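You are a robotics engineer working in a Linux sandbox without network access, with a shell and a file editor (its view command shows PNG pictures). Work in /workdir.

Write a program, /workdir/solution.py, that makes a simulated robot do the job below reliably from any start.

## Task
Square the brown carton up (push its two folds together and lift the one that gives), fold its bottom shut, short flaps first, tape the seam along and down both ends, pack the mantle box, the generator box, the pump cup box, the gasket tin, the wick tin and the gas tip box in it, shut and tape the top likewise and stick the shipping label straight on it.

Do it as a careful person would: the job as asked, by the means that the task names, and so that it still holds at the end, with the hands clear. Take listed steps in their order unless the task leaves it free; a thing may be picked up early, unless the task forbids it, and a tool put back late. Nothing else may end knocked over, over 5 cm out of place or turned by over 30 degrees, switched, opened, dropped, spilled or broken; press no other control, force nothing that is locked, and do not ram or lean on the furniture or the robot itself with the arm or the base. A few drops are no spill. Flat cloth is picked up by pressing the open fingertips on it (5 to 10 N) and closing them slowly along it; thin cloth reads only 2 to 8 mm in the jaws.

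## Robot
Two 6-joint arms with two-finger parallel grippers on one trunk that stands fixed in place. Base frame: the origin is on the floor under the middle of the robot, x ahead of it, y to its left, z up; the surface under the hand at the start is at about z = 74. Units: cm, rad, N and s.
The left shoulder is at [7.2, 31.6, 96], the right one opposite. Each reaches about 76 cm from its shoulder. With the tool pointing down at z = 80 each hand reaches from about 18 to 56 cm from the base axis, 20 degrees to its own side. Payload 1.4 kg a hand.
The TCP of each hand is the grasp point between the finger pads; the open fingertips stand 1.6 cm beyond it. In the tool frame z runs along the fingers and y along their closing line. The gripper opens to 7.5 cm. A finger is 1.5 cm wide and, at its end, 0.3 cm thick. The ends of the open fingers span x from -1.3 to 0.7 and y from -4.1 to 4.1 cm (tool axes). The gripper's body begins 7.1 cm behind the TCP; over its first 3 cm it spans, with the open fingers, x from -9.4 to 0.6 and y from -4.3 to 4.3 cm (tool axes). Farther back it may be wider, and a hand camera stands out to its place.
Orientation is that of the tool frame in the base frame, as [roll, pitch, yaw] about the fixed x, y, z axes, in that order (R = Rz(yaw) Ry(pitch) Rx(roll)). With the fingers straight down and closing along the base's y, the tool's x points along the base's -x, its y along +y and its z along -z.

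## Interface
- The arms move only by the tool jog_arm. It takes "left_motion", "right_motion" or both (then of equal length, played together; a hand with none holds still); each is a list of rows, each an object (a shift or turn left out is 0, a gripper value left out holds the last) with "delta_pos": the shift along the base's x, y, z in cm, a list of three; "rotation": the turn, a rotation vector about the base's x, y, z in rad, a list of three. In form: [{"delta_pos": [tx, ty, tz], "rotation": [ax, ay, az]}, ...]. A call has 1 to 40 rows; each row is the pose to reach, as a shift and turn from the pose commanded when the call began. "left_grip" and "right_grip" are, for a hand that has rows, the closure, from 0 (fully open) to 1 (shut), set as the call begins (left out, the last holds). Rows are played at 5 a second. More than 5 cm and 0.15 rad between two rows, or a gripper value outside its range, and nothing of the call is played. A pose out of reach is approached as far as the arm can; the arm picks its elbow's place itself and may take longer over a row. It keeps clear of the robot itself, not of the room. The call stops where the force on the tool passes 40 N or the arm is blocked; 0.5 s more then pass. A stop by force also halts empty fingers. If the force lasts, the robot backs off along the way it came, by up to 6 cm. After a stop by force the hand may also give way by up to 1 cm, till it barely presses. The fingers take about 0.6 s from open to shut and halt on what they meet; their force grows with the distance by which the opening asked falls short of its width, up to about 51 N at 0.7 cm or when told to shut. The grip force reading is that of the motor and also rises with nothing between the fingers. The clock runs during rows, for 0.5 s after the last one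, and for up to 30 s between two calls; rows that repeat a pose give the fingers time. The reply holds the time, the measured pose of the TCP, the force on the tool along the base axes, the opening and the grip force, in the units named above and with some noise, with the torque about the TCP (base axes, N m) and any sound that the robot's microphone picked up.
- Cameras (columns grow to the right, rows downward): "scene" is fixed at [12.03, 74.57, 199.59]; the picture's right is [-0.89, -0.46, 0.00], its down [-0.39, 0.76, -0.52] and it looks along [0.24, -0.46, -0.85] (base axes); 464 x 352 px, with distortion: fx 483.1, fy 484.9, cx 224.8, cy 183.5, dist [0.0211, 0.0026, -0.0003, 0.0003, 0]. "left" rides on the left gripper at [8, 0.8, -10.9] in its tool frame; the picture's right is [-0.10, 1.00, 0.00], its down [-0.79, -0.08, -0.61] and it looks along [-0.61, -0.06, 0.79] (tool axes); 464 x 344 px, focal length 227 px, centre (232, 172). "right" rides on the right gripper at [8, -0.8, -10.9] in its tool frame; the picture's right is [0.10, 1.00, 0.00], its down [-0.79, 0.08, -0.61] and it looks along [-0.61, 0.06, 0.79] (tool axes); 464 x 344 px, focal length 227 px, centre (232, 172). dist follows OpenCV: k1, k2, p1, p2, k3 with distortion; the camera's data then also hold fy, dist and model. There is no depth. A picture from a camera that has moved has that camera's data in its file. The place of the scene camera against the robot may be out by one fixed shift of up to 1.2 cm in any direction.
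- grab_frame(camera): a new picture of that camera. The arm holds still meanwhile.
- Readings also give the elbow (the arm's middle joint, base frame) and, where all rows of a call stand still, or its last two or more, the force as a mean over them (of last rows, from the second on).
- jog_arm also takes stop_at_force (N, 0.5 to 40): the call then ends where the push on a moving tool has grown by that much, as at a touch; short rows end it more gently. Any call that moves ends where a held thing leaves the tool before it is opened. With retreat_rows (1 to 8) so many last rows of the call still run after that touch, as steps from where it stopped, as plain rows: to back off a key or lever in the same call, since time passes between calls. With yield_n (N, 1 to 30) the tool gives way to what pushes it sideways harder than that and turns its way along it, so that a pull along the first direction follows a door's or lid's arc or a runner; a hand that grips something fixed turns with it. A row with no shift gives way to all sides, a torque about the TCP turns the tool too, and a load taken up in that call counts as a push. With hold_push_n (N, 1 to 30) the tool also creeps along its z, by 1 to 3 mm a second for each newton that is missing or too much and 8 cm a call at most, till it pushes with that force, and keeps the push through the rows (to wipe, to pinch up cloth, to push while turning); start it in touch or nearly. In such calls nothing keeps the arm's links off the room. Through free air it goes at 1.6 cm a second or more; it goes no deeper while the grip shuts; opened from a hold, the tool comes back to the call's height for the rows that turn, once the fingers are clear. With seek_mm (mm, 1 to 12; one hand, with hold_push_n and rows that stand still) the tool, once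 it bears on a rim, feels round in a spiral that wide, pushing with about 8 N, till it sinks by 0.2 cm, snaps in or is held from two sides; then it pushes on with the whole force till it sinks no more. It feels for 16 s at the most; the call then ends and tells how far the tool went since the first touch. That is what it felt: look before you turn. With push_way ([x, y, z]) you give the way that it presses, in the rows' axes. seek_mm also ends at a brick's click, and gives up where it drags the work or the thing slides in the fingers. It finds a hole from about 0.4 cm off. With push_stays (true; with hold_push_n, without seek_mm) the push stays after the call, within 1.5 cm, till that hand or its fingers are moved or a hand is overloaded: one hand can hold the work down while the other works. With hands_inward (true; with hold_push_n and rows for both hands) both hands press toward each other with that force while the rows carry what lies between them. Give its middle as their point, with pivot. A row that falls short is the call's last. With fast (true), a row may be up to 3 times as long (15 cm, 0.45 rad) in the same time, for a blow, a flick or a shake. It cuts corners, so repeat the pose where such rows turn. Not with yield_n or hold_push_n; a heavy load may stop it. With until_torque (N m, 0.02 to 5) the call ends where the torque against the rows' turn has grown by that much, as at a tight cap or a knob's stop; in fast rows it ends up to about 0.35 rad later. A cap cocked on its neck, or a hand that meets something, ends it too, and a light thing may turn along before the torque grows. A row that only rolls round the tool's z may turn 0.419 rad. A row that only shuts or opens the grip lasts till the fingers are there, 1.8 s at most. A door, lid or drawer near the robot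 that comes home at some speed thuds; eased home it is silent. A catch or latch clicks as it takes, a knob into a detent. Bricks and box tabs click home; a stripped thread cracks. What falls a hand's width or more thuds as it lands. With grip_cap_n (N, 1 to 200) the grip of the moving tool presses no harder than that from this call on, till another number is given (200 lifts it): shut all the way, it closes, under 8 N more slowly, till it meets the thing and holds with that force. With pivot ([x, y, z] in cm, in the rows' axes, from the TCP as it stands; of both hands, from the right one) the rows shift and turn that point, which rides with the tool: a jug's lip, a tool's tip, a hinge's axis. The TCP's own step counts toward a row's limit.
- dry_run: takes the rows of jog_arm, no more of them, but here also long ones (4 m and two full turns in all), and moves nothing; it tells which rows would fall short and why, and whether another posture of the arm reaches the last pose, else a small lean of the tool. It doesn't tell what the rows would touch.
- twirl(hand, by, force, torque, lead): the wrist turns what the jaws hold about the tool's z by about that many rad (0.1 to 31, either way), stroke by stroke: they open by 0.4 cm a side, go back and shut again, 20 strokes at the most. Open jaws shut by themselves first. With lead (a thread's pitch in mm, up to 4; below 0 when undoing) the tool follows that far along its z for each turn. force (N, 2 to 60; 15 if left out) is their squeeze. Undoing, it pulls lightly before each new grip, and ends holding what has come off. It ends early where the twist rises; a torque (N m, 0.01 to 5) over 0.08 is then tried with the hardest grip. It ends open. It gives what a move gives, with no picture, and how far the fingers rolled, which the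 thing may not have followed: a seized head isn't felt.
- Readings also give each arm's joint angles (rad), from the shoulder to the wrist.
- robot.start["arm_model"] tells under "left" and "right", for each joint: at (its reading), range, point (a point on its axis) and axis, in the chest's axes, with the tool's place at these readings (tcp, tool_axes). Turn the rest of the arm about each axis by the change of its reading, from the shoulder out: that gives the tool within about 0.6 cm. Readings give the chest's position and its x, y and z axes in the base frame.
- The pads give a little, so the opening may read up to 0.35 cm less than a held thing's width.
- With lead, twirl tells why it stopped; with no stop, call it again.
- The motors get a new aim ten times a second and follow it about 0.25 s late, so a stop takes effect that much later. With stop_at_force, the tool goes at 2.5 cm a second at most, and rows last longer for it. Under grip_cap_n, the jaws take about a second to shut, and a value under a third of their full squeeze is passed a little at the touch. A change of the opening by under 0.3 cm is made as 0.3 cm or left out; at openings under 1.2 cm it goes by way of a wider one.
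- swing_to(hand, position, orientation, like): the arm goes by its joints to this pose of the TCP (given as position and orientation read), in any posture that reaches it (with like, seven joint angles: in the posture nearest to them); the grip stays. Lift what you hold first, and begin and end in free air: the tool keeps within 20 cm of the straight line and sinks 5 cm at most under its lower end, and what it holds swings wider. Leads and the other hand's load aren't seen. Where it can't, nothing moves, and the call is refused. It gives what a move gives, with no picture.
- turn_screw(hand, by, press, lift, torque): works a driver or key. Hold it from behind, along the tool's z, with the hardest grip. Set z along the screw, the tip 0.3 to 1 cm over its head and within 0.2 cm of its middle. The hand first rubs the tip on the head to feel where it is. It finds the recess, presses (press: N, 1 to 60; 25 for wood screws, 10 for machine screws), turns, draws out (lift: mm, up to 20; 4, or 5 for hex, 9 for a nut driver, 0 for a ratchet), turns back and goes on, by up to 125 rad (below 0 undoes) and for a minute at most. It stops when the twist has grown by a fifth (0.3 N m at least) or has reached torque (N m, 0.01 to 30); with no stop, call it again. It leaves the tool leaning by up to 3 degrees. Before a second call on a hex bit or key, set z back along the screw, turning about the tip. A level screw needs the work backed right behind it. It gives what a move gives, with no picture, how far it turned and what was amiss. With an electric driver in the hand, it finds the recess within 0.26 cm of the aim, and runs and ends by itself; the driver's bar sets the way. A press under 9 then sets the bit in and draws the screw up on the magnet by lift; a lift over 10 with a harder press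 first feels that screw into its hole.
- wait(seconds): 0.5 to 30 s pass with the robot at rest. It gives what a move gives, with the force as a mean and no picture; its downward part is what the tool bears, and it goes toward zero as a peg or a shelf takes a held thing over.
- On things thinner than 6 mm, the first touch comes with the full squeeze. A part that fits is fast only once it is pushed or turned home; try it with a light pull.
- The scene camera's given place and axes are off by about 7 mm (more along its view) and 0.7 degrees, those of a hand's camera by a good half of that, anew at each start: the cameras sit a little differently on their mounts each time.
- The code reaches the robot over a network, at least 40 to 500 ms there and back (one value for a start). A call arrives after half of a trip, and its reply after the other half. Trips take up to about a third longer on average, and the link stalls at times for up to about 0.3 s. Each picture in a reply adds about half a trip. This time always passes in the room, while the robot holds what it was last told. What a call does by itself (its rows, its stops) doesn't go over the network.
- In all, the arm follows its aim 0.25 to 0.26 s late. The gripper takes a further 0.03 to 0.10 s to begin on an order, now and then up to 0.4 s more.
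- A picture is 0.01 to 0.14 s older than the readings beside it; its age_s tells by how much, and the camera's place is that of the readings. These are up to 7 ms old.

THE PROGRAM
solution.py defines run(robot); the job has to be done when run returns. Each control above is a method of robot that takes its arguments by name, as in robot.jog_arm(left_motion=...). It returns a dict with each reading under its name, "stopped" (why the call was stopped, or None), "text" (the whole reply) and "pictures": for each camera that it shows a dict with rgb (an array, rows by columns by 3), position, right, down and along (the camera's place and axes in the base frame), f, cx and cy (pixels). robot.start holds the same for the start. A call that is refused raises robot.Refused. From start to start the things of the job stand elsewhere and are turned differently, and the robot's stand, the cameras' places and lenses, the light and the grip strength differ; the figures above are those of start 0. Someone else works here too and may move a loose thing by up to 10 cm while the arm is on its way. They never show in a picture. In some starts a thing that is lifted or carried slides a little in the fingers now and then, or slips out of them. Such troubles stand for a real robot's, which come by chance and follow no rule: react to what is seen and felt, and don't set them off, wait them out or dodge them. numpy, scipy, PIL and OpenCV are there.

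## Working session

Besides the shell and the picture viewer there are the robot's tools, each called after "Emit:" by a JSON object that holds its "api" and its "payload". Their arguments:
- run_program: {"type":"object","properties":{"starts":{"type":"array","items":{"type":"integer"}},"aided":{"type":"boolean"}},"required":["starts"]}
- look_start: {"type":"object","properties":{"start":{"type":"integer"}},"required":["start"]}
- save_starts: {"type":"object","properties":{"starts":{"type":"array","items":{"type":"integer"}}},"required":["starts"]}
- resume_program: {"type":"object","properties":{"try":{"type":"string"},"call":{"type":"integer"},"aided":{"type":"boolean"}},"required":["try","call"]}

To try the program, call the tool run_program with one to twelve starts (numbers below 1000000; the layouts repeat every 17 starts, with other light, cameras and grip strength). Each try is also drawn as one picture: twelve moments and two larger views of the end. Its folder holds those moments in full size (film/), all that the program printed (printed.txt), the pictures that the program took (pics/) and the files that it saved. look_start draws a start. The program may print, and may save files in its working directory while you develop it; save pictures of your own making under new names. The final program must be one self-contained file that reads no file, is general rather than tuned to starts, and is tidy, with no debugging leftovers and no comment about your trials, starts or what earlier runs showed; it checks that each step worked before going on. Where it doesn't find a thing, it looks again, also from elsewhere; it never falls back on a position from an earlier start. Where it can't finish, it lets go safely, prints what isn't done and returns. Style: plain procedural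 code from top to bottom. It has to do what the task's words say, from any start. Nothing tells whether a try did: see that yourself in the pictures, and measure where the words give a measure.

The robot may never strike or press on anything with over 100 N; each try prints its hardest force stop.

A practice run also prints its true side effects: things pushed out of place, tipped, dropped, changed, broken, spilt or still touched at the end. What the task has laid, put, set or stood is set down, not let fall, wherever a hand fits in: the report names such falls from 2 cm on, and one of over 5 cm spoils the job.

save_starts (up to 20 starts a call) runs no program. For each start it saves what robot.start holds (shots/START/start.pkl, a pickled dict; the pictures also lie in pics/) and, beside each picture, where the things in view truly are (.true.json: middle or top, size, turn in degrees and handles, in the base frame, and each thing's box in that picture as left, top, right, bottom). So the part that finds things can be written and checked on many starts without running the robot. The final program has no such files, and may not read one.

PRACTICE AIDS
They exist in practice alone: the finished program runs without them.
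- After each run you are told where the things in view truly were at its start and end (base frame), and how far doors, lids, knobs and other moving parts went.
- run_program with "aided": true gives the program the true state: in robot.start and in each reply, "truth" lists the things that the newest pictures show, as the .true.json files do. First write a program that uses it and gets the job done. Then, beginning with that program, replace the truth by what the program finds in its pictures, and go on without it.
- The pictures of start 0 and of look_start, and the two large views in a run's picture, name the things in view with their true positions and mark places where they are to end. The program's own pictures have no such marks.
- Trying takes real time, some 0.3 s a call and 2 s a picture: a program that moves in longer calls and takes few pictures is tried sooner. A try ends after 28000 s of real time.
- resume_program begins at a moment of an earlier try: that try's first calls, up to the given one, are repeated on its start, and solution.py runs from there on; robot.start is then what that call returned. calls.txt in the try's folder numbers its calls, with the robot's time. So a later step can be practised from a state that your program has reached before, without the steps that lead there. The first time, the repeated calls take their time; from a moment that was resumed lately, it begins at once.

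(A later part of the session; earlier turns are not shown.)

```bash
cd /workdir; cat p/p1_geometry.py p/p2_motion.py p/p3_views.py
```

```text
"""Set up a flat carton, tape its bottom, pack the order, tape its top and label it.

Lengths are in cm, forces in N, angles in degrees (joint angles in rad). A pose is a point and a matrix whose
columns are the tool's axes; a waypoint is a pose, optionally with the force that the hand is to exert there.
"""
import math
import re

import cv2
import numpy as np

X, Y, Z = np.eye(3)
ZERO = np.zeros(3)
SIDE = {'left': 1.0, 'right': -1.0}
TABLE = 74.0
BOARD = 75.2                      # top of the two boards
HALF_LENGTH, HALF_WIDTH, HEIGHT = 11.0, 7.5, 10.1      # inside of the carton
FLAP, CARD = 7.5, 0.35


class Trouble(Exception):
    """A step did not work."""


# ---------------------------------------------------------------- geometry

def vec(*values):
    return np.array(values, float)


def unit(v):
    return v / np.linalg.norm(v)


def level(v):
    return v * (1, 1, 0)


def sin(degrees):
    return math.sin(math.radians(degrees))


def cos(degrees):
    return math.cos(math.radians(degrees))


def cross(a, b):
    return vec(a[1] * b[2] - a[2] * b[1], a[2] * b[0] - a[0] * b[2], a[0] * b[1] - a[1] * b[0])


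def rotation(vector):
    return cv2.Rodrigues(np.asarray(vector, float))[0]


def turn(axis, degrees):
    return rotation(unit(axis) * math.radians(degrees))


def between(A, B):
    """Rotation vector that takes the axes A to the axes B."""
    return cv2.Rodrigues(B @ A.T)[0].ravel()


def tool(z, x):
    """Axes with the given z, and with x as near to the given one as can be."""
    z = unit(z)
    x = unit(x - z * (x @ z))
    return np.array([x, cross(z, x), z]).T


def tilted(toward, degrees):
    """Straight down, leant toward a level direction."""
    return toward * sin(degrees) - Z * cos(degrees)


def direction(degrees):
    return vec(cos(degrees), sin(degrees), 0)


def heading(v):
    return math.degrees(math.atan2(v[1], v[0]))


def wrapped(angle, period=360):
    return (angle + period / 2) % period - period / 2


# ---------------------------------------------------------------- the arms

LOW = vec(-2.58, -1.536, 0.27, -1.536, 0.035, -2.06)
HIGH = vec(3.02, 2.06, 3.054, 1.536, 3.107, 2.06)
UPPER_ARM, FOREARM, FOREARM_ANGLE = 26.4, math.hypot(24.5, 6), math.atan2(6, 24.5)
FLANGE = np.array([-Z, Y, X]).T
STIFFNESS = vec(80, 80, 80, 10, 10, 10)                      # of the motors, N m / rad
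FRICTION = vec(4.5, 13, 9, 5, 5, 7) / 1000                   # lag that it causes, rad
FLEX = np.radians([0.06, 0.06, 0.05, 0.25, 0.75, 0.65])      # give behind the encoders, rad / N m
PLAY = np.radians([0, 0.06, 0.02, 0.16, 0.15, 0.06])
LINK_WEIGHTS = vec(14.4, 9.6, 4.6, 3.9, 7.4)
HAND_CAPSULES = np.array([[4.01, -6.49, -3.39, -8.55, 5.74, -0.46, 0.21], [-4.43, 0.57, -7.07, -2.34, 0.46, -16.74, 0.73],
                          [3.52, 1.25, -8.02, 11.33, 0.02, -11.65, 0.6], [-6, -10.24, -11.95, -0.4, 7.65, -9.77, 0.85],
                          [1.47, -1.59, 7.25, -6.7, -4.31, -4.29, 0.54], [-10.36, -5.82, -10.33, -13.29, 4.26, -13.87, 0.59]])

joint_error = {hand: np.zeros(6) for hand in SIDE}           # true angle less its reading, found by calibrate()
base_error = {hand: ZERO for hand in SIDE}                   # shift of the whole arm, likewise
mount_error = {hand: np.zeros(6) for hand in SIDE}           # shift and turn of the hand's camera, likewise


def shoulder(hand):
    return vec(6, 30 * SIDE[hand], 96) + base_error[hand]


def outward(hand, p):
    return unit(level(p - shoulder(hand)))


def forward(hand, q):
    """TCP, tool axes, and a point on and the axis of each joint."""
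    s = SIDE[hand]
    chain = [(shoulder(hand), -s * Z, q[0]), (2 * X, Y, q[1]), (UPPER_ARM * Z, Y, q[2] - math.pi / 2),
             (vec(24.5, 0, 6), Y, q[3]), (7.4 * X, s * Z, q[4] - math.pi / 2), (ZERO, -s * X, q[5])]
    p, R, points, axes = ZERO, np.eye(3), [], []
    for offset, axis, angle in chain:
        p = p + R @ offset
        points.append(p)
        axes.append(R @ axis)
        R = R @ rotation(axis * angle)
    return p + R @ vec(16.63, 0, -4.4), R @ FLANGE, np.array(points), np.array(axes)


def inverse(hand, p, R):
    """Joint angles for a pose; the elbow's goes on below its limit where the pose is too far."""
    s = SIDE[hand]
    d = p - 16.63 * R[:, 2] - 4.4 * R[:, 0] - shoulder(hand)
    swing = math.atan2(d[1], d[0])
    M = rotation(-swing * Z) @ R @ FLANGE.T
    pitch = math.atan2(-M[2, 0], M[0, 0])
    r, z = math.hypot(d[0], d[1]) - 2 - 7.4 * math.cos(pitch), d[2] + 7.4 * math.sin(pitch)
    c = (r * r + z * z - UPPER_ARM ** 2 - FOREARM ** 2) / (2 * UPPER_ARM * FOREARM)
    bend = math.acos(max(c, -1)) if c < 1 else 3 * (1 - c)
    lift = math.atan2(r, z) - math.atan2(FOREARM * math.sin(bend), UPPER_ARM + FOREARM * math.cos(bend))
    elbow = bend + FOREARM_ANGLE
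    return vec(-s * swing, lift, elbow, wrapped(pitch - lift - elbow + math.pi / 2, 2 * math.pi),
               math.pi / 2 + s * math.asin(min(1, max(-1, M[1, 0]))), -s * math.atan2(-M[1, 2], M[1, 1]))


def jacobian(hand, q):
    """Joint torques per unit of force (N) and torque (N m) at the TCP."""
    p, _, points, axes = forward(hand, q)
    return np.hstack([np.cross(axes, p - points) / 100, axes])


def own_weight(hand, q):
    """Joint torques from the arm's weight."""
    p, R, points, axes = forward(hand, q)
    centres = np.vstack([(points[1:4] + points[2:5]) / 2, points[4], p + R @ vec(-3.5, 0, -10)])
    moments = (centres - points[:, None]) * (np.triu(np.ones((6, 5)), -1) * LINK_WEIGHTS)[..., None]
    return (axes * np.cross(moments.sum(1), -Z)).sum(1) / 100


def give(torques):
    return FLEX * torques + PLAY * np.tanh(torques / 0.05)


def stand_room(hand, q):
    """How far the camera and the wrist stay off the robot's stand and the upper arm, beyond what the controller insists on."""
    p, R, points, _ = forward(hand, q)
    camera, upper_arm = p + R @ vec(8, 0, -10.9), unit(points[2] - points[1])
    along = np.clip((camera - points[1]) @ upper_arm, 0, UPPER_ARM)
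    parts = np.vstack([camera, points[3:5]]) - base_error[hand]
    return min(np.linalg.norm(camera - points[1] - along * upper_arm) - np.interp(along, (5, 8), (7.6, 6.7)),
               *(np.hypot(np.maximum(parts[:, 0] - 14.7, 0), np.maximum(parts[:, 2] - 85, 0)) - (4.3, 6.3, 5.4)))


def margin(hand, p, R, *_):
    """How far a pose stays inside the joints' ranges and off the robot's stand, in rad or tens of cm."""
    q = inverse(hand, p, R)
    read = q - joint_error[hand]
    joints = np.minimum(np.minimum(q, read) - LOW, HIGH - np.maximum(q, read))
    joints[2] *= 0.25 if joints[2] > 0 else 1
    return min(joints.min(), stand_room(hand, read) / 10)


def lean(hand, p, R, wanted=0.09):
    """The axes R, leant away from the shoulder by as little as it takes to reach p."""
    axis, options = cross(outward(hand, p), Z), []
    for angle in range(0, 62, 2):
        room = margin(hand, p, turn(axis, angle) @ R)
        options.append((min(room, wanted) - 0.0015 * angle, angle))
        if room > wanted:
            break
    return turn(axis, max(options)[1]) @ R


def clearance(poses):
    """Room between the two arms, at commanded poses, beyond what the controller insists on."""
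    parts = []
    for hand, (p, R, *_) in poses.items():
        p, joints = p - base_error[hand], forward(hand, inverse(hand, p, R))[2] - base_error[hand]
        mirror = vec(1, SIDE[hand], 1)
        parts.append((np.vstack([p + HAND_CAPSULES[:, :3] * mirror @ R.T, joints[1:4]]),
                      np.vstack([p + HAND_CAPSULES[:, 3:6] * mirror @ R.T, joints[2:5]]),
                      np.r_[HAND_CAPSULES[:, 6], 5.72, 4.06, 2.71]))
    (a, b, r1), (c, d, r2) = parts
    u, v, w = (b - a)[:, None], d - c, a[:, None] - c
    uu, uv, vv, uw, vw = ((m * n).sum(-1) for m, n in ((u, u), (u, v), (v, v), (u, w), (v, w)))
    s = np.clip((uv * vw - vv * uw) / (uu * vv - uv * uv + 1e-9), 0, 1)
    t = np.clip((uv * s + vw) / vv, 0, 1)
    s = np.clip((uv * t - uw) / uu, 0, 1)
    return (np.linalg.norm(w + s[..., None] * u - t[..., None] * v, axis=-1) - r1[:, None] - r2).min()


# ---------------------------------------------------------------- moving

OPEN = 7.5
MOST_LAG = 7.0                    # farther behind its command than this, an arm soon counts as blocked
TIP = vec(-0.3, 0, 1.55)          # end of the shut fingers, in the tool's axes
link = {}                         # the robot and its newest reply
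heard = []                        # sounds that the robot has reported
command, aim = {}, {}             # per hand: the pose last commanded, and the true waypoint that it was to bring about
lag, bias = {}, {}                # per hand: joint angles added to commands against friction and what else is missed
load = {hand: (0, ZERO, ZERO) for hand in SIDE}              # weight held, its centre, and the point that does the pushing
borne = {hand: 0.0 for hand in SIDE}                         # as much of that weight as the hand has taken up


def readings(hand):
    return np.delete(link['reply'][hand + '_joint angles'], 2)


def width(hand):
    return link['reply'][hand + '_gripper_width']


def torques(hand, q, R, force):
    """What the joints give to exert a force and bear the load."""
    _, centre, tip = load[hand]
    weight = borne[hand] * Z
    return jacobian(hand, q) @ np.r_[force + weight, (cross(R @ centre, weight) + cross(R @ tip, force)) / 100]


def strain(hand):
    """Joint torques as the motors' lag behind their command shows them."""
    behind = inverse(hand, *command[hand]) - readings(hand)
    return STIFFNESS * (behind - np.clip(behind, -0.7 * FRICTION, 0.7 * FRICTION))


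def pose(hand):
    """Where the hand truly is."""
    q = readings(hand)
    return forward(hand, q + joint_error[hand] + give(own_weight(hand, q) - strain(hand)))[:2]


def effort(hand):
    """The force that the hand exerts."""
    q = readings(hand)
    R = forward(hand, q)[1]
    idle = torques(hand, q, R, ZERO)
    J = np.array([torques(hand, q, R, axis) - idle for axis in np.eye(3)]).T
    doubt = STIFFNESS * FRICTION
    return np.linalg.lstsq(J / doubt[:, None], (strain(hand) - idle) / doubt, rcond=None)[0]


def restart(hand):
    """Take the hand's present pose as its command, as the robot does after a stop."""
    command[hand] = forward(hand, readings(hand))[:2]
    aim[hand] = pose(hand) + (ZERO,)
    lag[hand], bias[hand], borne[hand] = np.zeros(6), np.zeros(6), 0.0


def blend(a, b, part):
    """The pose or waypoint that lies a part of the way from a to b."""
    return (a[0] + part * (b[0] - a[0]), rotation(part * between(a[1], b[1])) @ a[1],
            *[f + part * (g - f) for f, g in zip(a[2:], b[2:])])


def divide(start, goals, shift, angle):
    """Steps from start through the goals (each a pose or waypoint per hand), none longer than given."""
    steps = []
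    for goal in goals:
        count = math.ceil(max(1e-6, *[max(np.linalg.norm(b[0] - a[0]) / shift, np.linalg.norm(between(a[1], b[1])) / angle,
                                          *[np.linalg.norm(g - f) / 1.8 for f, g in zip(a[2:], b[2:])])
                                      for a, b in ((start[hand], goal[hand]) for hand in goal)]))
        steps += [{hand: blend(start[hand], goal[hand], k / count) for hand in goal} for k in range(1, count + 1)]
        start = goal
    return steps


def command_for(hand, waypoint):
    """The pose to command next so that the soft arm truly comes to the waypoint."""
    p, R, force = waypoint
    q = inverse(hand, p, R)
    lag[hand] = np.clip(lag[hand] + 4 * (q - inverse(hand, *aim[hand][:2])), -FRICTION, FRICTION)
    borne[hand] += np.clip(load[hand][0] - borne[hand], -0.7, 0.7)
    aim[hand] = waypoint
    given = torques(hand, q, R, force)
    given *= MOST_LAG / max(MOST_LAG, 100 * np.linalg.norm(jacobian(hand, q)[:, :3].T @ (given / STIFFNESS)))
    q = q - joint_error[hand] - give(own_weight(hand, q) - given) + given / STIFFNESS + lag[hand] + bias[hand]
    return forward(hand, np.clip(q, LOW + 0.005, HIGH - 0.005))[:2]


def realign(hand):
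    """After rows that fell short, make the robot's command the one on record again."""
    p, R = command[hand]
    angles = [math.atan2(R[2, 1], R[2, 2]), -math.asin(R[2, 0]), math.atan2(R[1, 0], R[0, 0])]
    try:
        link['reply'] = link['robot'].swing_to(hand=hand, position=(p - base_error[hand]).tolist(), orientation=angles,
                                               like=list(link['reply'][hand + '_joint angles']))
    except link['robot'].Refused:
        restart(hand)


def play(poses, jaws, options):
    """Have the robot go through the poses. Tells whether it got to their end, or nearly."""
    hands, missed = list(poses[0]), 0
    while poses and missed < 2.5:
        call = dict(options, **{hand + '_grip': float(1 - opening / OPEN) for hand, opening in jaws.items()})
        for hand in hands:
            p, R = command[hand]
            call[hand + '_motion'] = [{'delta_pos': (one[hand][0] - p).tolist(), 'rotation': between(R, one[hand][1]).tolist()}
                                      for one in poses[:40]]
        reply = link['reply'] = link['robot'].jog_arm(**call)
        heard.extend(re.findall(r'\w+', reply['text'].partition('heard:')[2].partition('\n')[0]))
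        if reply['stopped']:
            for hand in SIDE:
                restart(hand)
            return False
        short = re.search(r'row (\d+): .*short by ([\d.]+) cm', reply['text'])
        played = int(short[1]) if short else min(len(poses), 40)
        missed += 0.2 + float(short[2]) if short else 0
        command.update(poses[played - 1])
        poses = poses[played:]
    for hand in hands if missed else ():
        if missed >= 2.5:
            restart(hand)
        realign(hand)
    return missed < 2.5


def move(paths, step=2.6, angle=0.08, jaws=None, hold=0, **options):
    """Take one hand or both through as many waypoints each. Tells whether they got through without a stop."""
    goals = [{hand: (*w, ZERO)[:3] for hand, w in zip(paths, ways)} for ways in zip(*paths.values())]
    steps = divide(aim, goals, step, angle)
    if min(margin(hand, *w) for one in steps for hand, w in one.items()) < -0.15:
        raise Trouble('a pose is out of reach')
    poses = [{hand: command_for(hand, w) for hand, w in one.items()} for one in steps + steps[-1:] * hold]
    return play(divide(command, poses, 4.8, 0.145), jaws or {}, options)


def go(hand, *waypoints, jaws=None, **options):
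    return move({hand: waypoints}, jaws=None if jaws is None else {hand: jaws}, **options)


def grip(hand, opening, hold=3, **options):
    return go(hand, aim[hand], jaws=opening, hold=hold, **options)


def settle(hand, tolerance=0.12):
    """In free air, correct what the hand has fallen short of its aim."""
    for _ in range(2):
        p, R = pose(hand)
        if np.linalg.norm(p - aim[hand][0]) < tolerance:
            return
        miss = inverse(hand, *aim[hand][:2]) - inverse(hand, p, R)
        push = np.where(np.abs(miss) > 0.002, np.sign(miss) * FRICTION, lag[hand])
        bias[hand] = bias[hand] + np.where(push * lag[hand] > 0, miss, 0)
        lag[hand] = push
        go(hand, aim[hand], hold=1)


def tipped(p, R, force=ZERO):
    """The waypoint that puts the fingertips, or the middle between them, at p."""
    return p - R @ TIP, R, force


def leaning(hand, p, R, force=ZERO):
    """The same, with the axes leant as far as reaching there takes."""
    return tipped(p, lean(hand, p - R @ TIP, R), force)


def both(*stages, **options):
    """Move both hands; each stage is a function that gives a hand's waypoint."""
    return move({hand: [stage(hand) for stage in stages] for hand in SIDE}, **options)


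def by_joints(hand, *poses, count=6):
    """Waypoints from the first of the poses through the others, evenly spaced in the joints."""
    angles = [inverse(hand, *one[:2]) for one in poses]
    return [forward(hand, a + (b - a) * k / count)[:2] for a, b in zip(angles, angles[1:]) for k in range(1, count + 1)]


def parked(hand):
    return vec(32, 28 * SIDE[hand], 103), tool(vec(0.35, -0.2 * SIDE[hand], -1), -X)


def swing(goals, **options):
    """Move hands quickly by their joints; goals holds as many poses for each."""
    return move({hand: by_joints(hand, aim[hand], *poses) for hand, poses in goals.items()}, step=3.5, angle=0.12, **options)


# ---------------------------------------------------------------- pictures

FOCAL, CENTRE = 227.2, vec(231.5, 171.5)
MOUNT = {hand: (vec(8.0, 0.8 * s, -10.93), tool(vec(-0.6093, -0.0598 * s, 0.7907), vec(-0.0977 * s, 0.9952, 0)))
         for hand, s in SIDE.items()}
FINGER_ENDS = np.array([[0.6, -3.9, 1.5], [0.6, 3.86, 1.5]])          # of the open jaws, in the tool's axes
MARK = vec(46.5, 24, 75)
OWN_HAND = np.array([[168, 128], [186, 148], [182, 235], [275, 235], [275, 148], [292, 125], [320, 150], [400, 205],
                     [435, 260], [464, 344], [0, 344], [20, 265], [60, 210], [140, 152]])

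white = {hand: np.zeros(2) for hand in SIDE}                 # each camera's colour cast


def make_view(hand, picture, jaws_open=True):
    """A picture with the joint readings that it was taken at and a mask of what the hand leaves free."""
    place, axes = MOUNT[hand]
    R = np.array([picture[key] for key in ('right', 'down', 'along')]).T @ axes.T
    q = inverse(hand, np.array(picture['position']) - R @ place + base_error[hand], R)
    rgb = np.asarray(picture['rgb'], np.uint8)
    free = np.ones(rgb.shape[:2], np.uint8)
    cv2.fillPoly(free, [OWN_HAND], 0)
    if not jaws_open:
        free[125:, 100:364] = 0
    view = {'hand': hand, 'q': q + give(own_weight(hand, q)), 'rgb': rgb, 'free': free}
    view['camera'] = camera_pose(view)
    return view


def mounted(hand):
    """The camera's place and axes in the tool's."""
    return MOUNT[hand][0] + mount_error[hand][:3], MOUNT[hand][1] @ rotation(mount_error[hand][3:])


def camera_pose(view):
    p, R = forward(view['hand'], view['q'] + joint_error[view['hand']])[:2]
    place, axes = mounted(view['hand'])
    return p + R @ place, R @ axes


def project(camera, points):
    """Pixels of points; those behind the camera land far outside the picture."""
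    local = (points - camera[0]) @ camera[1]
    return np.where(local[..., 2:] > 1, CENTRE + FOCAL * local[..., :2] / np.maximum(local[..., 2:], 1), -9999)


def sample(image, pixels):
    """Values of an image at an array of pixels with two leading axes; 0 outside."""
    return cv2.remap(image, pixels.astype(np.float32), None, cv2.INTER_LINEAR)


def features(view):
    """Rays to and descriptors of the distinct points of a picture."""
    points, codes = cv2.SIFT_create(0, 3, 0.015).detectAndCompute(cv2.cvtColor(view['rgb'], cv2.COLOR_RGB2GRAY), view['free'])
    if len(points) < 2:
        return np.zeros((2, 3)) + Z, np.zeros((2, 128))
    rays = np.c_[(np.array([point.pt for point in points]) - 0.25 - CENTRE) / FOCAL, np.ones(len(points))]
    return rays / np.linalg.norm(rays, axis=1, keepdims=True), np.sqrt(codes / codes.sum(1, keepdims=True))


def epipolar(cameras, pairs):
    """By how many pixels each pair of rays misses meeting."""
    i, j, a, b = pairs
    places, axes = (np.array(part) for part in zip(*cameras))
    a, b, base = np.einsum('nij,nj->ni', axes[i], a), np.einsum('nij,nj->ni', axes[j], b), places[j] - places[i]
    return FOCAL * (np.cross(a, b) * base).sum(1) / np.sqrt((np.cross(base, a) ** 2 + np.cross(base, b) ** 2).sum(1))


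def match(views):
    """Pairs of rays from two views that seem to show the same point."""
    found = [features(view) for view in views]
    parts = []
    for i, (rays, codes) in enumerate(found):
        for j, (other_rays, other_codes) in enumerate(found[:i]):
            unlike = 1 - codes @ other_codes.T
            best, two = unlike.argmin(1), np.partition(unlike, 1, axis=1)
            sure = (two[:, 0] < 0.6 * two[:, 1]) & (unlike.argmin(0)[best] == np.arange(len(best)))
            parts.append((np.full(sure.sum(), i), np.full(sure.sum(), j), rays[sure], other_rays[best[sure]]))
    pairs = [np.concatenate(part) for part in zip(*parts)]
    near = np.abs(epipolar([view['camera'] for view in views], pairs)) < 28
    return [part[near] for part in pairs]


def finger_ends(views):
    """Pixels of the two fingertips, which stay dark while the background changes."""
    bright = np.percentile([view['rgb'].max(2) for view in views], 85, axis=0).astype(np.float32)
    ends = []
    for column, row in project(MOUNT[views[0]['hand']], FINGER_ENDS).round().astype(int):
        patch = cv2.resize(bright[row - 16:row + 24, column - 20:column + 20], None, fx=4, fy=4)
        dark = patch < (np.percentile(patch, 3) + np.median(patch[:60])) / 2
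        _, parts, sizes, _ = cv2.connectedComponentsWithStats(dark.astype(np.uint8))
        rows, columns = np.nonzero(parts == 1 + sizes[1:, cv2.CC_STAT_AREA].argmax())
        ends.append((column - 20.375 + columns[rows < rows.min() + 12].mean() / 4, row - 16.375 + rows.min() / 4))
    return np.array(ends)


def improve(misses, x, prior, spread, scale, trust):
    """One robust Gauss-Newton step. misses(x) are in pixels; those far beyond the scale count little."""
    r = misses(x)
    J = np.array([(misses(x + 1e-4 * spread * e) - r) / 1e-4 for e in np.eye(len(x))]).T
    weights = trust / scale ** 2 / (1 + (r / scale) ** 2) ** 2
    return x - spread * np.linalg.solve(J.T @ (J * weights[:, None]) + np.eye(len(x)), J.T @ (weights * r) + (x - prior) / spread)


def look(hand):
    picture = link['robot'].grab_frame(camera=hand)['pictures'][hand]
    return make_view(hand, picture, width(hand) > OPEN - 0.5)


def viewpoint(hand, target, offset, back=1):
    """A pose that puts the camera at an offset from the target and shows that clear of the fingers.

    The camera sits on the hand's side toward the robot, or with back below 0 on its far side.
    """
    for nearer in (0, 3, 6, 9, 12):
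        place = target + offset - nearer * outward(hand, target + offset)
        sight = tool(target - place, -back * outward(hand, target) - Z)
        R = turn(sight[:, 1], 17) @ sight
        if margin(hand, place - R @ MOUNT[hand][0], R) > 0.06:
            break
    return place - R @ MOUNT[hand][0], R


def watch(target, hands=SIDE, offset=vec(-16, 19, 26), back=1):
    """Views of a place, each hand's from its own side. A hand that does not look makes way, unless it bears a load."""
    goals = {hand: [parked(hand)] for hand in SIDE if not load[hand][0]}
    goals.update({hand: [viewpoint(hand, target, offset * (1, SIDE[hand], 1), back)] for hand in hands})
    swing(goals, jaws=dict.fromkeys(hands, OPEN), hold=3)
    return [look(hand) for hand in hands]


def adopt(errors):
    """Set the errors of both arms. The readings are true, or nearly so, at one mark on the table."""
    for hand, values in zip(SIDE, errors.reshape(2, -1)):
        joint_error[hand], mount_error[hand], base_error[hand] = values[:6], values[6:12], ZERO
        mark = MARK * (1, SIDE[hand], 1)
        q = inverse(hand, mark, tool(-Z, -X))
        base_error[hand] = mark + values[12:] - forward(hand, q + values[:6] + give(own_weight(hand, q)))[0]


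def calibrate(views):
    """Find the errors of the joints' readings and of the cameras' mounts from how the views agree."""
    pairs = match(views)
    if len(pairs[0]) < 200:
        raise Trouble('the pictures show too little to calibrate the arms')
    ends = {hand: finger_ends([view for view in views if view['hand'] == hand]) for hand in SIDE}

    def misses(errors):
        adopt(errors)
        tips = [project(mounted(hand), FINGER_ENDS) - ends[hand] for hand in SIDE]
        return np.r_[epipolar([camera_pose(view) for view in views], pairs), np.tile(np.ravel(tips), 40) / 2]

    spread = np.tile(np.r_[np.radians([0.3, 0.3, 0.3, 2, 1.7, 2]), [0.25] * 3, [0.004] * 3, [0.2] * 3], 2)
    errors, before = np.zeros(len(spread)), dict(base_error)
    for scale in (20, 14, 10, 6, 4, 3, 2, 1.5, 1, 1):
        errors = improve(misses, errors, 0, spread, scale, 0.08)
    agreed = np.median(np.abs(misses(errors))) < 1.5
    for hand in SIDE:
        command[hand] = (command[hand][0] + base_error[hand] - before[hand], command[hand][1])
        aim[hand] = pose(hand) + (ZERO,)
    for view in views:
        view['camera'] = camera_pose(view)
    if not agreed:
        raise Trouble('the views do not agree')
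```

```bash
cd /workdir; cat p/p4_fit.py p/p5_things.py p/p6_job.py
```

```text
# ---------------------------------------------------------------- finding things

HUES = {'tan': (57, 24, 0.16), 'red': (5, 24, 0.25), 'blue': (-125, 45, 0.13), 'green': (135, 35, 0.14),
        'yellow': (81, 11, 0.55), 'orange': (58, 18, 0.75)}          # hue, its tolerance, least saturation


def ramp(values, middle, span):
    return np.clip((values - middle) / span + 0.5, 0, 1)


def tones(view):
    return np.log(cv2.GaussianBlur(view['rgb'].astype(np.float32), (0, 0), 0.7) + 8)


def balance(views):
    """Take each camera's colour cast from the greys that fill most of its pictures."""
    for hand in SIDE:
        chroma = -np.diff(np.vstack([tones(view)[view['free'] > 0][::11] for view in views if view['hand'] == hand]))
        for radius in (0.25, 0.15, 0.1, 0.08, 0.08):
            white[hand] = np.median(chroma[np.linalg.norm(chroma - white[hand], axis=1) < radius], axis=0)


def colour_map(view, colour):
    """How well each pixel has the colour, from 0 to 1."""
    if view.get('map for') != colour:
        tone = tones(view)
        a, b = np.moveaxis(-np.diff(tone) - white[view['hand']].astype(np.float32), 2, 0)
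        saturation = np.hypot(a, b)
        if colour in HUES:
            hue, tolerance, least = HUES[colour]
            off = np.abs(wrapped(np.degrees(np.arctan2(b, a)) - hue))
            likeness = ramp(saturation, least, 0.6 * least) * ramp(-off, -tolerance, 0.6 * tolerance)
        else:
            wood = tone[..., 1][colour_map(view, 'tan') * view['free'] > 0.5]
            light = tone[..., 1] - (np.percentile(wood, 65) if len(wood) > 500 else np.median(tone[..., 1]))
            shade = {'white': ramp(light, 0.22, 0.15), 'black': ramp(-light, 0.4, 0.3), 'plain': 1}[colour]
            likeness = ramp(-saturation, -0.16, 0.1) * shade
        view['map'], view['map for'] = likeness, colour
    return view['map']


def edge_maps(view, colour, blur):
    """The slope of the colour's map, and the strength of any edges by twice their direction."""
    if 'edges' not in view:
        tone = tones(view)
        planes = np.dstack([tone.mean(2), -1.5 * np.diff(tone)])
        dx, dy = (cv2.Sobel(planes, -1, i, 1 - i, scale=1 / 8) for i in (1, 0))
        doubled = np.dstack([(dx * dx - dy * dy).sum(2), 2 * (dx * dy).sum(2)])
        size = np.linalg.norm(doubled, axis=2, keepdims=True) ** 0.5
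        view['edges'] = doubled / (size + 0.01) / (size + 0.07)
    if view.get('maps for') != (colour, blur):
        slopes = [cv2.Sobel(colour_map(view, colour), -1, i, 1 - i, scale=1 / 8) for i in (1, 0)]
        maps = np.dstack(slopes + [0.35 * view['edges']]) * view['free'][..., None]
        view['maps'], view['maps for'] = cv2.GaussianBlur(maps, (0, 0), blur) * np.float32(2.5 * math.hypot(blur, 1)), (colour, blur)
    return view['maps']


def covered(rays, corners, faces, before=np.inf):
    """Which rays meet one of the faces before so many of their lengths; all as seen from the camera."""
    hidden = np.zeros(len(rays), bool)
    for face in faces:
        v = corners[face]
        sides = np.cross(v, np.roll(v, -1, 0))
        normal = sides.sum(0)
        depth = normal @ v[0]
        hidden |= (rays @ sides.T * depth > 0).all(1) & (abs(depth) < before * np.abs(rays @ normal) + 1e-9)
    return hidden


def spots_along(corners, edges, count):
    """About so many points on the edges: for each its two corners, and how far it lies from the first to the second."""
    lengths = [np.linalg.norm(corners[i] - corners[j]) for i, j in edges]
    spots = [(i, j, (k + 0.5) / n) for (i, j), length in zip(edges, lengths)
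             for n in [math.ceil(count * length / sum(lengths))] for k in range(n)]
    return [np.array(column) for column in zip(*spots)]


def support(shapes, faces, spots, views, colour, blur):
    """How well the views bear out the edges of each of some like shapes, which is about 1 at best."""
    first, second, part = spots
    along = shapes[:, second] - shapes[:, first]
    points = shapes[:, first] + along * part[:, None]
    scores, count = np.zeros(len(shapes)), len(part) / 8
    for view in views:
        place = view['camera'][0]
        rays, corners = points[0] - place, shapes[0] - place
        seen = (sample(view['free'], project(view['camera'], points[:1]))[0] > 0) & ~covered(rays, corners, faces, 0.985)
        if seen.sum() < 5:
            continue
        across = np.cross(along[0, seen], rays[seen])
        across *= 0.008 * np.linalg.norm(rays[seen], axis=1, keepdims=True) / np.linalg.norm(across, axis=1, keepdims=True)
        inward = 1.0 * covered(rays[seen] + across, corners, faces) - covered(rays[seen] - across, corners, faces)
        pixels = project(view['camera'], points[:, seen])
        tangent = project(view['camera'], points[:, seen] + 0.01 * along[:, seen]) - pixels
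        dx, dy = np.moveaxis(tangent / (np.linalg.norm(tangent, axis=2, keepdims=True) + 1e-9), 2, 0)
        maps = np.moveaxis(sample(edge_maps(view, colour, blur), pixels), 2, 0)
        scores += (inward * (maps[0] * dy - maps[1] * dx) + maps[2] * (dy * dy - dx * dx) - 2 * maps[3] * dx * dy).sum(1) / 2
        count += seen.sum()
    return scores / count


def fit(model, x, spread, views, colour, rounds=16):
    """Fit a model, which maps parameters to corners and faces, to the views. Gives the parameters and their support."""
    x, scatter, random = np.array(x, float), np.diag(np.square(spread)), np.random.default_rng(0)
    prior = x.copy()
    corners, faces = model(x)
    spots = spots_along(corners, sorted({tuple(sorted(pair)) for face in faces for pair in zip(face, face[1:] + face[:1])}), 220)
    for blur in np.repeat([5, 3, 1.7, 0.8], rounds // 4):
        tries = np.vstack([x, random.multivariate_normal(x, scatter, 50 + 25 * len(x))])
        scores = support(np.array([model(one)[0] for one in tries]), faces, spots, views, colour, blur)
        scores -= 0.004 * (((tries - prior) / spread) ** 2).sum(1)
        best = tries[np.argsort(-scores)[:len(tries) // 10]]
        scatter = 0.3 * scatter + 0.7 * (best - x).T @ (best - x) / len(best)
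        x = best.mean(0)
    return x, scores.max()


def best_fit(model, starts, spread, views, colour, rounds=16):
    return max((fit(model, x, spread, views, colour, rounds) for x in starts), key=lambda found: found[1])


def prism(outline, low, high):
    """Corners and faces of an upright solid."""
    n = len(outline)
    sides = [[k, (k + 1) % n, n + (k + 1) % n, n + k] for k in range(n)]
    return np.vstack([outline + high * Z, outline + low * Z]), [list(range(n))] + (sides if low < high else [])


def rectangle(length, breadth):
    return np.array([[1, 1, 0], [-1, 1, 0], [-1, -1, 0], [1, -1, 0]]) * vec(length, breadth, 0) / 2


def circle(diameter):
    return np.array([[cos(angle), sin(angle), 0] for angle in range(0, 360, 24)]) * diameter / 2


def joined(*solids):
    starts = np.cumsum([0] + [len(corners) for corners, _ in solids])
    return (np.vstack([corners for corners, _ in solids]),
            [[start + k for k in face] for start, (_, faces) in zip(starts, solids) for face in faces])


def placed(solid):
    """The model of a rigid thing, whose parameters are its x, y, heading and, if given, a change of height."""
    return lambda x: (solid[0] @ turn(Z, x[2]).T + vec(x[0], x[1], sum(x[3:])), solid[1])


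CELL = 0.4
GRID = np.dstack(np.meshgrid(np.arange(14, 90, CELL), np.arange(-76, 76, CELL), [0], indexing='ij'))


def overhead(views, colour, height):
    """How well each cell of the grid has the colour, supposing that it lies at the height."""
    total, weight = 0, 0.05
    points = GRID + height * Z
    for view in views:
        pixels, sight = project(view['camera'], points), view['camera'][0] - points
        steep = sample(view['free'], pixels) * (sight[..., 2] / np.linalg.norm(sight, axis=2)) ** 4
        total, weight = total + steep * sample(colour_map(view, colour), pixels), weight + steep
    return (total / weight).astype(np.float32)


def likeliest(plan, outline, headings, allowed=1, rim=1.6):
    """Where and how turned an outline or a solid covers most of a plan, and least around it: x, y and heading."""
    corners, faces = outline if isinstance(outline, tuple) else prism(outline, 0, 0)
    reach = math.ceil((np.linalg.norm(level(corners), axis=1).max() + rim) / CELL) + 2
    best = []
    for angle in headings:
        inner = np.zeros((2 * reach + 1,) * 2, np.uint8)
        cells = (corners @ turn(Z, angle).T)[:, 1::-1] / CELL + reach
        for face in faces:
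            cv2.fillPoly(inner, [cells[face].round().astype(np.int32)], 1)
        around = (cv2.distanceTransform(1 - inner, cv2.DIST_L2, 3) < rim / CELL) & (inner == 0)
        response = cv2.filter2D(plan, -1, inner / inner.sum() - around / around.sum(), borderType=cv2.BORDER_CONSTANT) * allowed
        best.append((*GRID.reshape(-1, 3)[response.argmax(), :2], angle, response.max()))
    return np.array(max(best, key=lambda one: one[3]))


# ---------------------------------------------------------------- the things of the job

ORDER = {'mantle box': ('red', 7, 5, 3), 'generator box': ('blue', 9, 2.6, 2.4), 'pump cup box': ('green', 5, 4, 2.8),
         'gasket tin': ('yellow', 5, 5, 2.4), 'wick tin': ('black', 4.2, 4.2, 3.2), 'gas tip box': ('white', 4.2, 3.6, 2.6)}
ORDER_BOARD, TOOL_BOARD, FLAT, LABEL = rectangle(21, 32), rectangle(35, 30), rectangle(25.1, 37), rectangle(11.4, 7.6)
FEEDER_TOP, GUN_MIDDLE = 82.7, 78.1

# The gun's red handle and hub as it lies, from its roller. The flat carton's short panel lies along its +y.
GUN = joined(prism(rectangle(12.6, 2.15) + vec(-22.85, 3.08, 0), 76.7, 79.5), prism(circle(7.3) + vec(-10.5, 5.86, 0), 80.45, 80.45))
FLAT_CARTON = joined(prism(rectangle(25.1, 21.75) - 7.625 * Y, 75.2, 75.2), prism(rectangle(24.8, 14.7) + 11.15 * Y, 74.9, 74.9))


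def within(centre, radius):
    return np.linalg.norm(GRID[..., :2] - centre[:2], axis=2) < radius


def inside(outline, place, margin=0):
    """The cells of the grid that a rectangle covers, with a margin."""
    return (np.abs((GRID - vec(place[0], place[1], 0)) @ turn(Z, place[2])) <= outline.max(0) + margin).all(2)


def least_score(name):
    return 0.13 if ORDER[name][0] == 'black' else 0.2


def fit_item(name, views, guess):
    colour, length, breadth, height = ORDER[name]
    solid = prism(circle(length) if 'tin' in name else rectangle(length, breadth), BOARD + height * (colour == 'white'), BOARD + height)
    starts = [np.r_[guess[:2], guess[2] + quarter, 0] for quarter in (0, 90)[:1 + (0 < length - breadth < 1.5)]]
    return best_fit(placed(solid), starts, [0.6, 0.6, 8, 0.15], views, colour)


def find_item(name, views, allowed):
    colour, length, breadth, height = ORDER[name]
    outline, headings = (circle(length), [0]) if 'tin' in name else (rectangle(length, breadth), range(0, 180, 15))
    return fit_item(name, views, likeliest(overhead(views, colour, BOARD + height - 0.5), outline, headings, allowed))


def find_gun(views, allowed):
    guess = likeliest(overhead(views, 'red', 80), GUN, range(-60, 61, 6), allowed)
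    return fit(placed(GUN), guess[:3], [0.8, 0.8, 3], views, 'red')


def find_label(views, allowed):
    guess = likeliest(overhead(views, 'white', FEEDER_TOP), LABEL, range(-45, 46, 9), allowed)
    return fit(placed(prism(LABEL, FEEDER_TOP, FEEDER_TOP)), np.r_[guess[:3], 0], [0.7, 0.7, 5, 0.2], views, 'white')


def find_board(outline, views, allowed, headings):
    guess = likeliest(overhead(views, 'tan', BOARD), outline, headings, allowed, rim=2.5)
    return fit(placed(prism(outline, TABLE, BOARD)), guess[:3], [1, 1, 3], views, 'tan')


def find_flat(views, allowed):
    guess = likeliest(overhead(views, 'tan', 75) * allowed, FLAT, range(-90, 90, 4), rim=2.5)
    return best_fit(placed(FLAT_CARTON), [guess[:3], guess[:3] + (0, 0, 180)], [0.8, 0.8, 2.5], views, 'tan')


def sheet_foot(views):
    """How near the instruction sheet comes."""
    sheet = cv2.erode(overhead(views, 'white', TABLE), np.ones((3, 15))) > 0.5
    return GRID[..., 0][sheet & (np.abs(GRID[..., 1]) < 18) & (GRID[..., 0] > 60)].min(initial=80) - CELL


def open_carton(rim):
    """The model of a standing carton: its x, y, heading and shear, and how far its far, near, left and right flaps are folded."""
    def model(x):
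        ahead, left = direction(x[2]), direction(x[2] + 90 + x[3])
        corners, faces = prism(vec(x[0], x[1], 0) + rectangle(22.6, 15.6)[:, :2] @ (ahead, left), TABLE, rim)
        flaps = []
        for (i, j), angle, drop in zip(((3, 0), (1, 2), (0, 1), (2, 3)), x[4:], (CARD, CARD, 0, 0)):
            along = unit(corners[j] - corners[i])
            inward = cross(Z, along)
            a, b = corners[[i, j]] + 0.15 * inward - drop * Z + np.outer((0.3 + drop, -0.3 - drop), along)
            reach = FLAP * (Z * cos(angle) + inward * sin(angle))
            flaps.append((np.array([a, b, b + reach, a + reach]), [[0, 1, 2, 3]]))
        return joined((corners, faces[1:]), *flaps)
    return model


# ---------------------------------------------------------------- looking round

SURVEY = np.array([[0.89, -0.22, 1.59, 1.32, 2.13, -0.49], [0.68, -0.19, 1.93, 1.4, 2.36, -1.0],
                   [1.0, -0.06, 2.47, 1.24, 2.45, -0.47], [0.62, 0.11, 2.37, -0.23, 2.34, -1.66],
                   [0.08, 0.66, 0.88, 1.41, 1.03, -0.98], [0.34, 0.55, 0.97, 1.18, 1.64, 0.56],
                   [0.08, 0.74, 0.95, 1.42, 0.82, 1.33], [-0.22, 0.34, 1.34, 1.13, 1.52, 1.49],
                   [0.08, 0.56, 1.49, 0.59, 0.85, 1.43], [0.06, -0.27, 2.52, 0.27, 1.02, 1.28],
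                   [-0.53, -0.58, 2.1, 1.18, 0.96, 0.71], [-0.38, -0.31, 1.56, 1.35, 1.28, 0.3]])
known = {}                        # where things were seen last, or are expected: x, y, heading and more


def survey():
    """Look round with both hands, calibrate the arms on these views and find everything; if need be, again from elsewhere."""
    views = []
    for change in (0, 0.1, -0.1):
        for q in SURVEY:
            swing({hand: [forward(hand, q + change * vec(0.5, -0.5, 0, -0.5, 1, -2))[:2]] for hand in SIDE},
                  jaws=dict.fromkeys(SIDE, OPEN), hold=3)
            views = views[-31:] + [look(hand) for hand in SIDE]
        try:
            calibrate(views)
            balance(views)
            return take_stock(views)
        except Trouble as trouble:
            last_trouble = trouble
    raise last_trouble


def take_stock(views):
    def note(name, found, least=0.25):
        if found[1] < least:
            raise Trouble('the %s is not to be seen' % name)
        known[name] = found[0]

    coloured = [name for name in ORDER if ORDER[name][0] in HUES]
    for name in coloured:
        note(name, find_item(name, views, GRID[..., 1] > 0), least_score(name))
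    middle = np.median([known[name] for name in coloured], axis=0)
    note('order board', find_board(ORDER_BOARD, views, within(middle, 9), range(0, 180, 4)))
    for name in ORDER.keys() - coloured:
        note(name, find_item(name, views, inside(ORDER_BOARD, known['order board'])), least_score(name))
    note('gun', find_gun(views, GRID[..., 1] < 0))
    note('label', find_label(views, within(known['gun'][:2] - (14, 10), 16)))
    note('tool board', find_board(TOOL_BOARD, views, within(known['label'][:2] + (0.5, 8.5), 4), known['label'][2] + np.arange(-6, 7, 2)))
    known['sheet'] = sheet_foot(views)
    known['table edge'] = known['tool board'][0] - 19.5
    note('flat carton', find_flat(views, room_map() > 0))


def room_map():
    """How far each cell between the boards is from them."""
    between_boards = (GRID[..., 1] > known['tool board'][1]) & (GRID[..., 1] < known['order board'][1])
    free = between_boards & ~inside(ORDER_BOARD, known['order board']) & ~inside(TOOL_BOARD, known['tool board'])
    return CELL * (cv2.distanceTransform(free.astype(np.uint8), cv2.DIST_L2, 5) - cv2.distanceTransform(1 - free.astype(np.uint8), cv2.DIST_L2, 5))


def free_place(outline, wish, room=1.5):
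    """The place beside the wished one where an outline has so much room between the boards, or the most."""
    rim = np.vstack([np.linspace(a, b, 40) for a, b in zip(outline, np.roll(outline, 1, 0))]) @ turn(Z, wish[2]).T
    shifts = np.arange(-20, 20, 0.25)
    cells = (rim[:, :2] + wish[:2] + shifts[:, None, None] * Y[:2] - GRID[0, 0, :2]) / CELL
    rooms = sample(room_map(), cells[..., ::-1]).min(1)
    return wish + shifts[np.argmax(np.minimum(rooms, room) - 0.01 * np.abs(shifts))] * Y


def frame(place, z=0):
    """Middle, forward axis and left axis of something that lies level."""
    return vec(place[0], place[1], z), direction(place[2]), direction(place[2] + 90)


# ---------------------------------------------------------------- squaring the carton

def see_flat():
    for offset in (vec(-14, 19, 33), vec(-20, 14, 38), vec(-8, 22, 30)):
        views = watch(frame(known['flat carton'], TABLE)[0], offset=offset)
        place, score = fit(placed(FLAT_CARTON), known['flat carton'], [1.5, 1.5, 4], views, 'tan')
        if score < 0.33:
            place, score = find_flat(views, room_map() > 0)
        if score > 0.33:
            known['flat carton'] = vec(place[0], place[1], wrapped(place[2]))
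            return known['flat carton']
    raise Trouble('the flat carton is not to be seen')


def drag_flat(start, goal):
    """Press a finger of each hand on the flat carton and slide it, keeping off the boards."""
    mean = (start[2] + goal[2]) / 2
    apart = min(13, 10.3 / max(0.1, abs(sin(mean))))
    way = [start] + [free_place(FLAT, place) for place in np.linspace(start, goal, 7)[1:-1]] + [goal]

    def spot(hand, place):
        return frame(place, 75)[0] + turn(Z, place[2] - mean) @ vec(0, apart * SIDE[hand], 0)

    def press(place, up=0, force=0, drag=0):
        def waypoint(hand):
            p, along = spot(hand, place) + up * Z, unit(spot(hand, goal) - spot(hand, start))
            return leaning(hand, p, tool(tilted(outward(hand, p), 10), -X), drag * along - force * Z)
        return waypoint

    swing({hand: [press(start, 5)(hand)] for hand in SIDE}, jaws=dict.fromkeys(SIDE, 0))
    both(press(start, 1.2), step=1)
    both(press(start), press(start, 0, 7), step=0.4)
    both(*[press(place, 0, 7, 3) for place in way], step=0.9, hold=2)
    both(press(goal), press(goal, 6), step=1.5)


def lay_out():
    """Bring the flat carton to where both hands can work on it. Large turns are made in steps, near the table's edge."""
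    for _ in range(12):
        place = see_flat()
        if abs(place[2]) > 35:
            x = max(39, known['table edge'] + 11)
            goal = free_place(FLAT, vec(x, place[1], place[2] - (35 if abs(place[0] - x) < 3 else 10) * np.sign(place[2])))
        else:
            goal = free_place(FLAT, vec(min(51, known['sheet'] - 13.3), place[1], 0))
        if (np.abs(place - goal) < (1.5, 2, 5)).all():
            return
        drag_flat(place, goal)
        known['flat carton'] = goal
    raise Trouble('the flat carton does not slide into place')


def on_flap(ahead, left, pitch):
    """Axes for jaws that take the flat carton's near flap by its faces."""
    return tool(tilted(ahead, 90 - pitch) * cos(12) + left * sin(12), -left)


def hook_flap():
    """Get a finger of the right hand under the upper layer's long flap while the left holds the carton, and grip it."""
    for _ in range(4):
        middle, ahead, left = frame(known['flat carton'], TABLE)
        R = on_flap(ahead, left, 33)

        def finger(along, up, force=ZERO, R=R, opening=OPEN):
            return tipped(middle - 6.5 * left + along * ahead + up * Z + (opening / 2 + 0.3) * R[:, 1] * np.sign(R[2, 1]), R, force)

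        def pin(aside, up, force=0):
            return leaning('left', middle + (aside - 0.5) * left + 2.5 * ahead + up * Z, tool(0.45 * ahead - 0.9 * left - Z, -ahead), -force * Z)

        swing({'left': [pin(12, 10)], 'right': [finger(-13, 9)]}, jaws={'left': 0, 'right': OPEN})
        move({'left': [pin(0, 3)], 'right': [finger(-14, 2.5)]}, step=1.5)
        move({'left': [pin(0, 0.8), pin(0, 0.8, 12)], 'right': [finger(-14, 0.5), finger(-14, -0.9)]}, step=0.35, hold=1)
        floor = pose('right')[0][2] - finger(0, 0)[0][2]
        go('right', finger(-14, floor + 0.6), finger(-13, floor + 0.15), finger(-11, floor + 0.25), step=0.4)
        edge = (pose('right')[0] - finger(0, 0)[0]) @ ahead
        go('right', finger(edge + 0.1, floor + 1.4, ahead + Z), finger(edge + 3, floor + 0.9, 4 * ahead + Z), step=0.4)
        depth = (pose('right')[0] - finger(0, 0)[0]) @ ahead
        go('right', finger(depth, floor + 0.7), step=0.4)
        go('left', pin(0, 0.8), pin(0, 4), pin(12, 10), step=2)
        go('right', finger(depth + 1.2, floor + 7.5, R=on_flap(ahead, left, 29), opening=0.4), jaws=0, step=1, hold=4)
        if 0.12 < width('right') < 0.45:
            return
        go('right', finger(depth, floor + 1.5), finger(-14.5, 1.5), finger(-14, 9), jaws=OPEN, step=0.8)
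        lay_out()
    raise Trouble('the flap of the flat carton cannot be gripped')


def square_up():
    """Press the two folds toward each other and raise the upper layer, on past square because the card springs back."""
    _, ahead, left = frame(known['flat carton'])
    far = level(pose('right')[0]) + TABLE * Z + 24.7 * left + 23.5 * ahead            # where the left fold meets the table
    shift = far[1] - free_place(rectangle(25, 22), vec(far[0] - 12.5, min(far[1], 8) - 11, 0))[1] - 11

    def opened(angle, push=0, gap=0, up=0):
        pitch, bend = np.interp(angle, [15, 75], [24, 0]), np.interp(angle, [30, 75, 100, 130], [0, 12, 10, 13])
        along, normal = np.array([ahead, Z]) @ turn(left, pitch).T
        fold = far - 12.9 * along - np.interp(angle, [30, 90], [0, shift]) * left + CARD * normal
        held = fold - (15 * cos(angle) + 9.5) * left - 12 * along + (15 * sin(angle) + 0.4 + 7 * sin(bend)) * normal
        stop = fold - 2 * along
        force = push * unit(held - stop + np.interp(angle, [0, 40], [4, 0]) * normal)
        R = tool(0.4 * ahead - np.interp(angle, [40, 100], [0.05, 0.8]) * left - Z, -ahead)
        tip = stop + (0.6 + gap) * left + R[:, 2] * min(stop[2] - 74.5, 3) / -R[2, 2]
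        twist = turn(ahead, np.interp(angle, [2, 15, 40, 65], [0, 6, 6, 0]))
        return {'left': tipped(tip + up * Z, R, force),
                'right': (held, twist @ on_flap(ahead, left, pitch + bend), -force - np.interp(angle, [70, 100], [0, 7]) * Z)}.get

    swing({'left': [opened(2, gap=3.5, up=7)('left')], 'right': [opened(2)('right')]})
    go('left', opened(2, gap=3)('left'), step=1.5)
    go('left', opened(2)('left'), step=0.6)
    both(opened(2, 6), step=0.6)
    both(*[opened(angle, push) for angle, push in ((15, 7), (30, 8), (50, 8), (65, 7), (80, 6), (100, 4))], step=0.7, hold=2)
    both(opened(100, gap=5, up=4), opened(110, gap=12, up=10), opened(128, gap=17, up=18), step=1, hold=2)
    go('right', opened(110)('right'), opened(90)('right')[:2], step=1.2)
    if width('right') < 0.12:
        raise Trouble('the carton slipped from the fingers')


def stand_up():
    """Hang the squared carton from its flap, turn it lengthwise and set it down bottom up."""
    def held(pitch, yaw):
        return turn(Z, -yaw) @ turn(Y, pitch) @ on_flap(X, Y, 0)

    known['carton'], known['rim'] = np.r_[folding_place(), 0, 0, 0, 0, -5], BOTTOM_UP
    middle, ahead, left = frame(known['carton'], 99.2)
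    p, end, R = aim['right'][0], middle + ahead - 8.4 * left, held(96, 90 - known['carton'][2])
    go('right', (p + 7 * Z, held(25, 0)), (vec(39, p[1], 106), held(60, 0)), (vec(35, p[1] - 3, 105), held(76, 35)),
       (vec(38, end[1], 105), R), (end + 3 * Z, lean('right', end + 3 * Z, R, 0.04)), step=1.5, angle=0.07)
    go('right', (end, R), step=0.5, hold=2)
    grip('right', 3)
    go('right', (end + vec(-3, 0, 6), turn(Y, -10) @ R))
    see_carton((2, 2, 4, 10, 4, 4, 4, 6))
```

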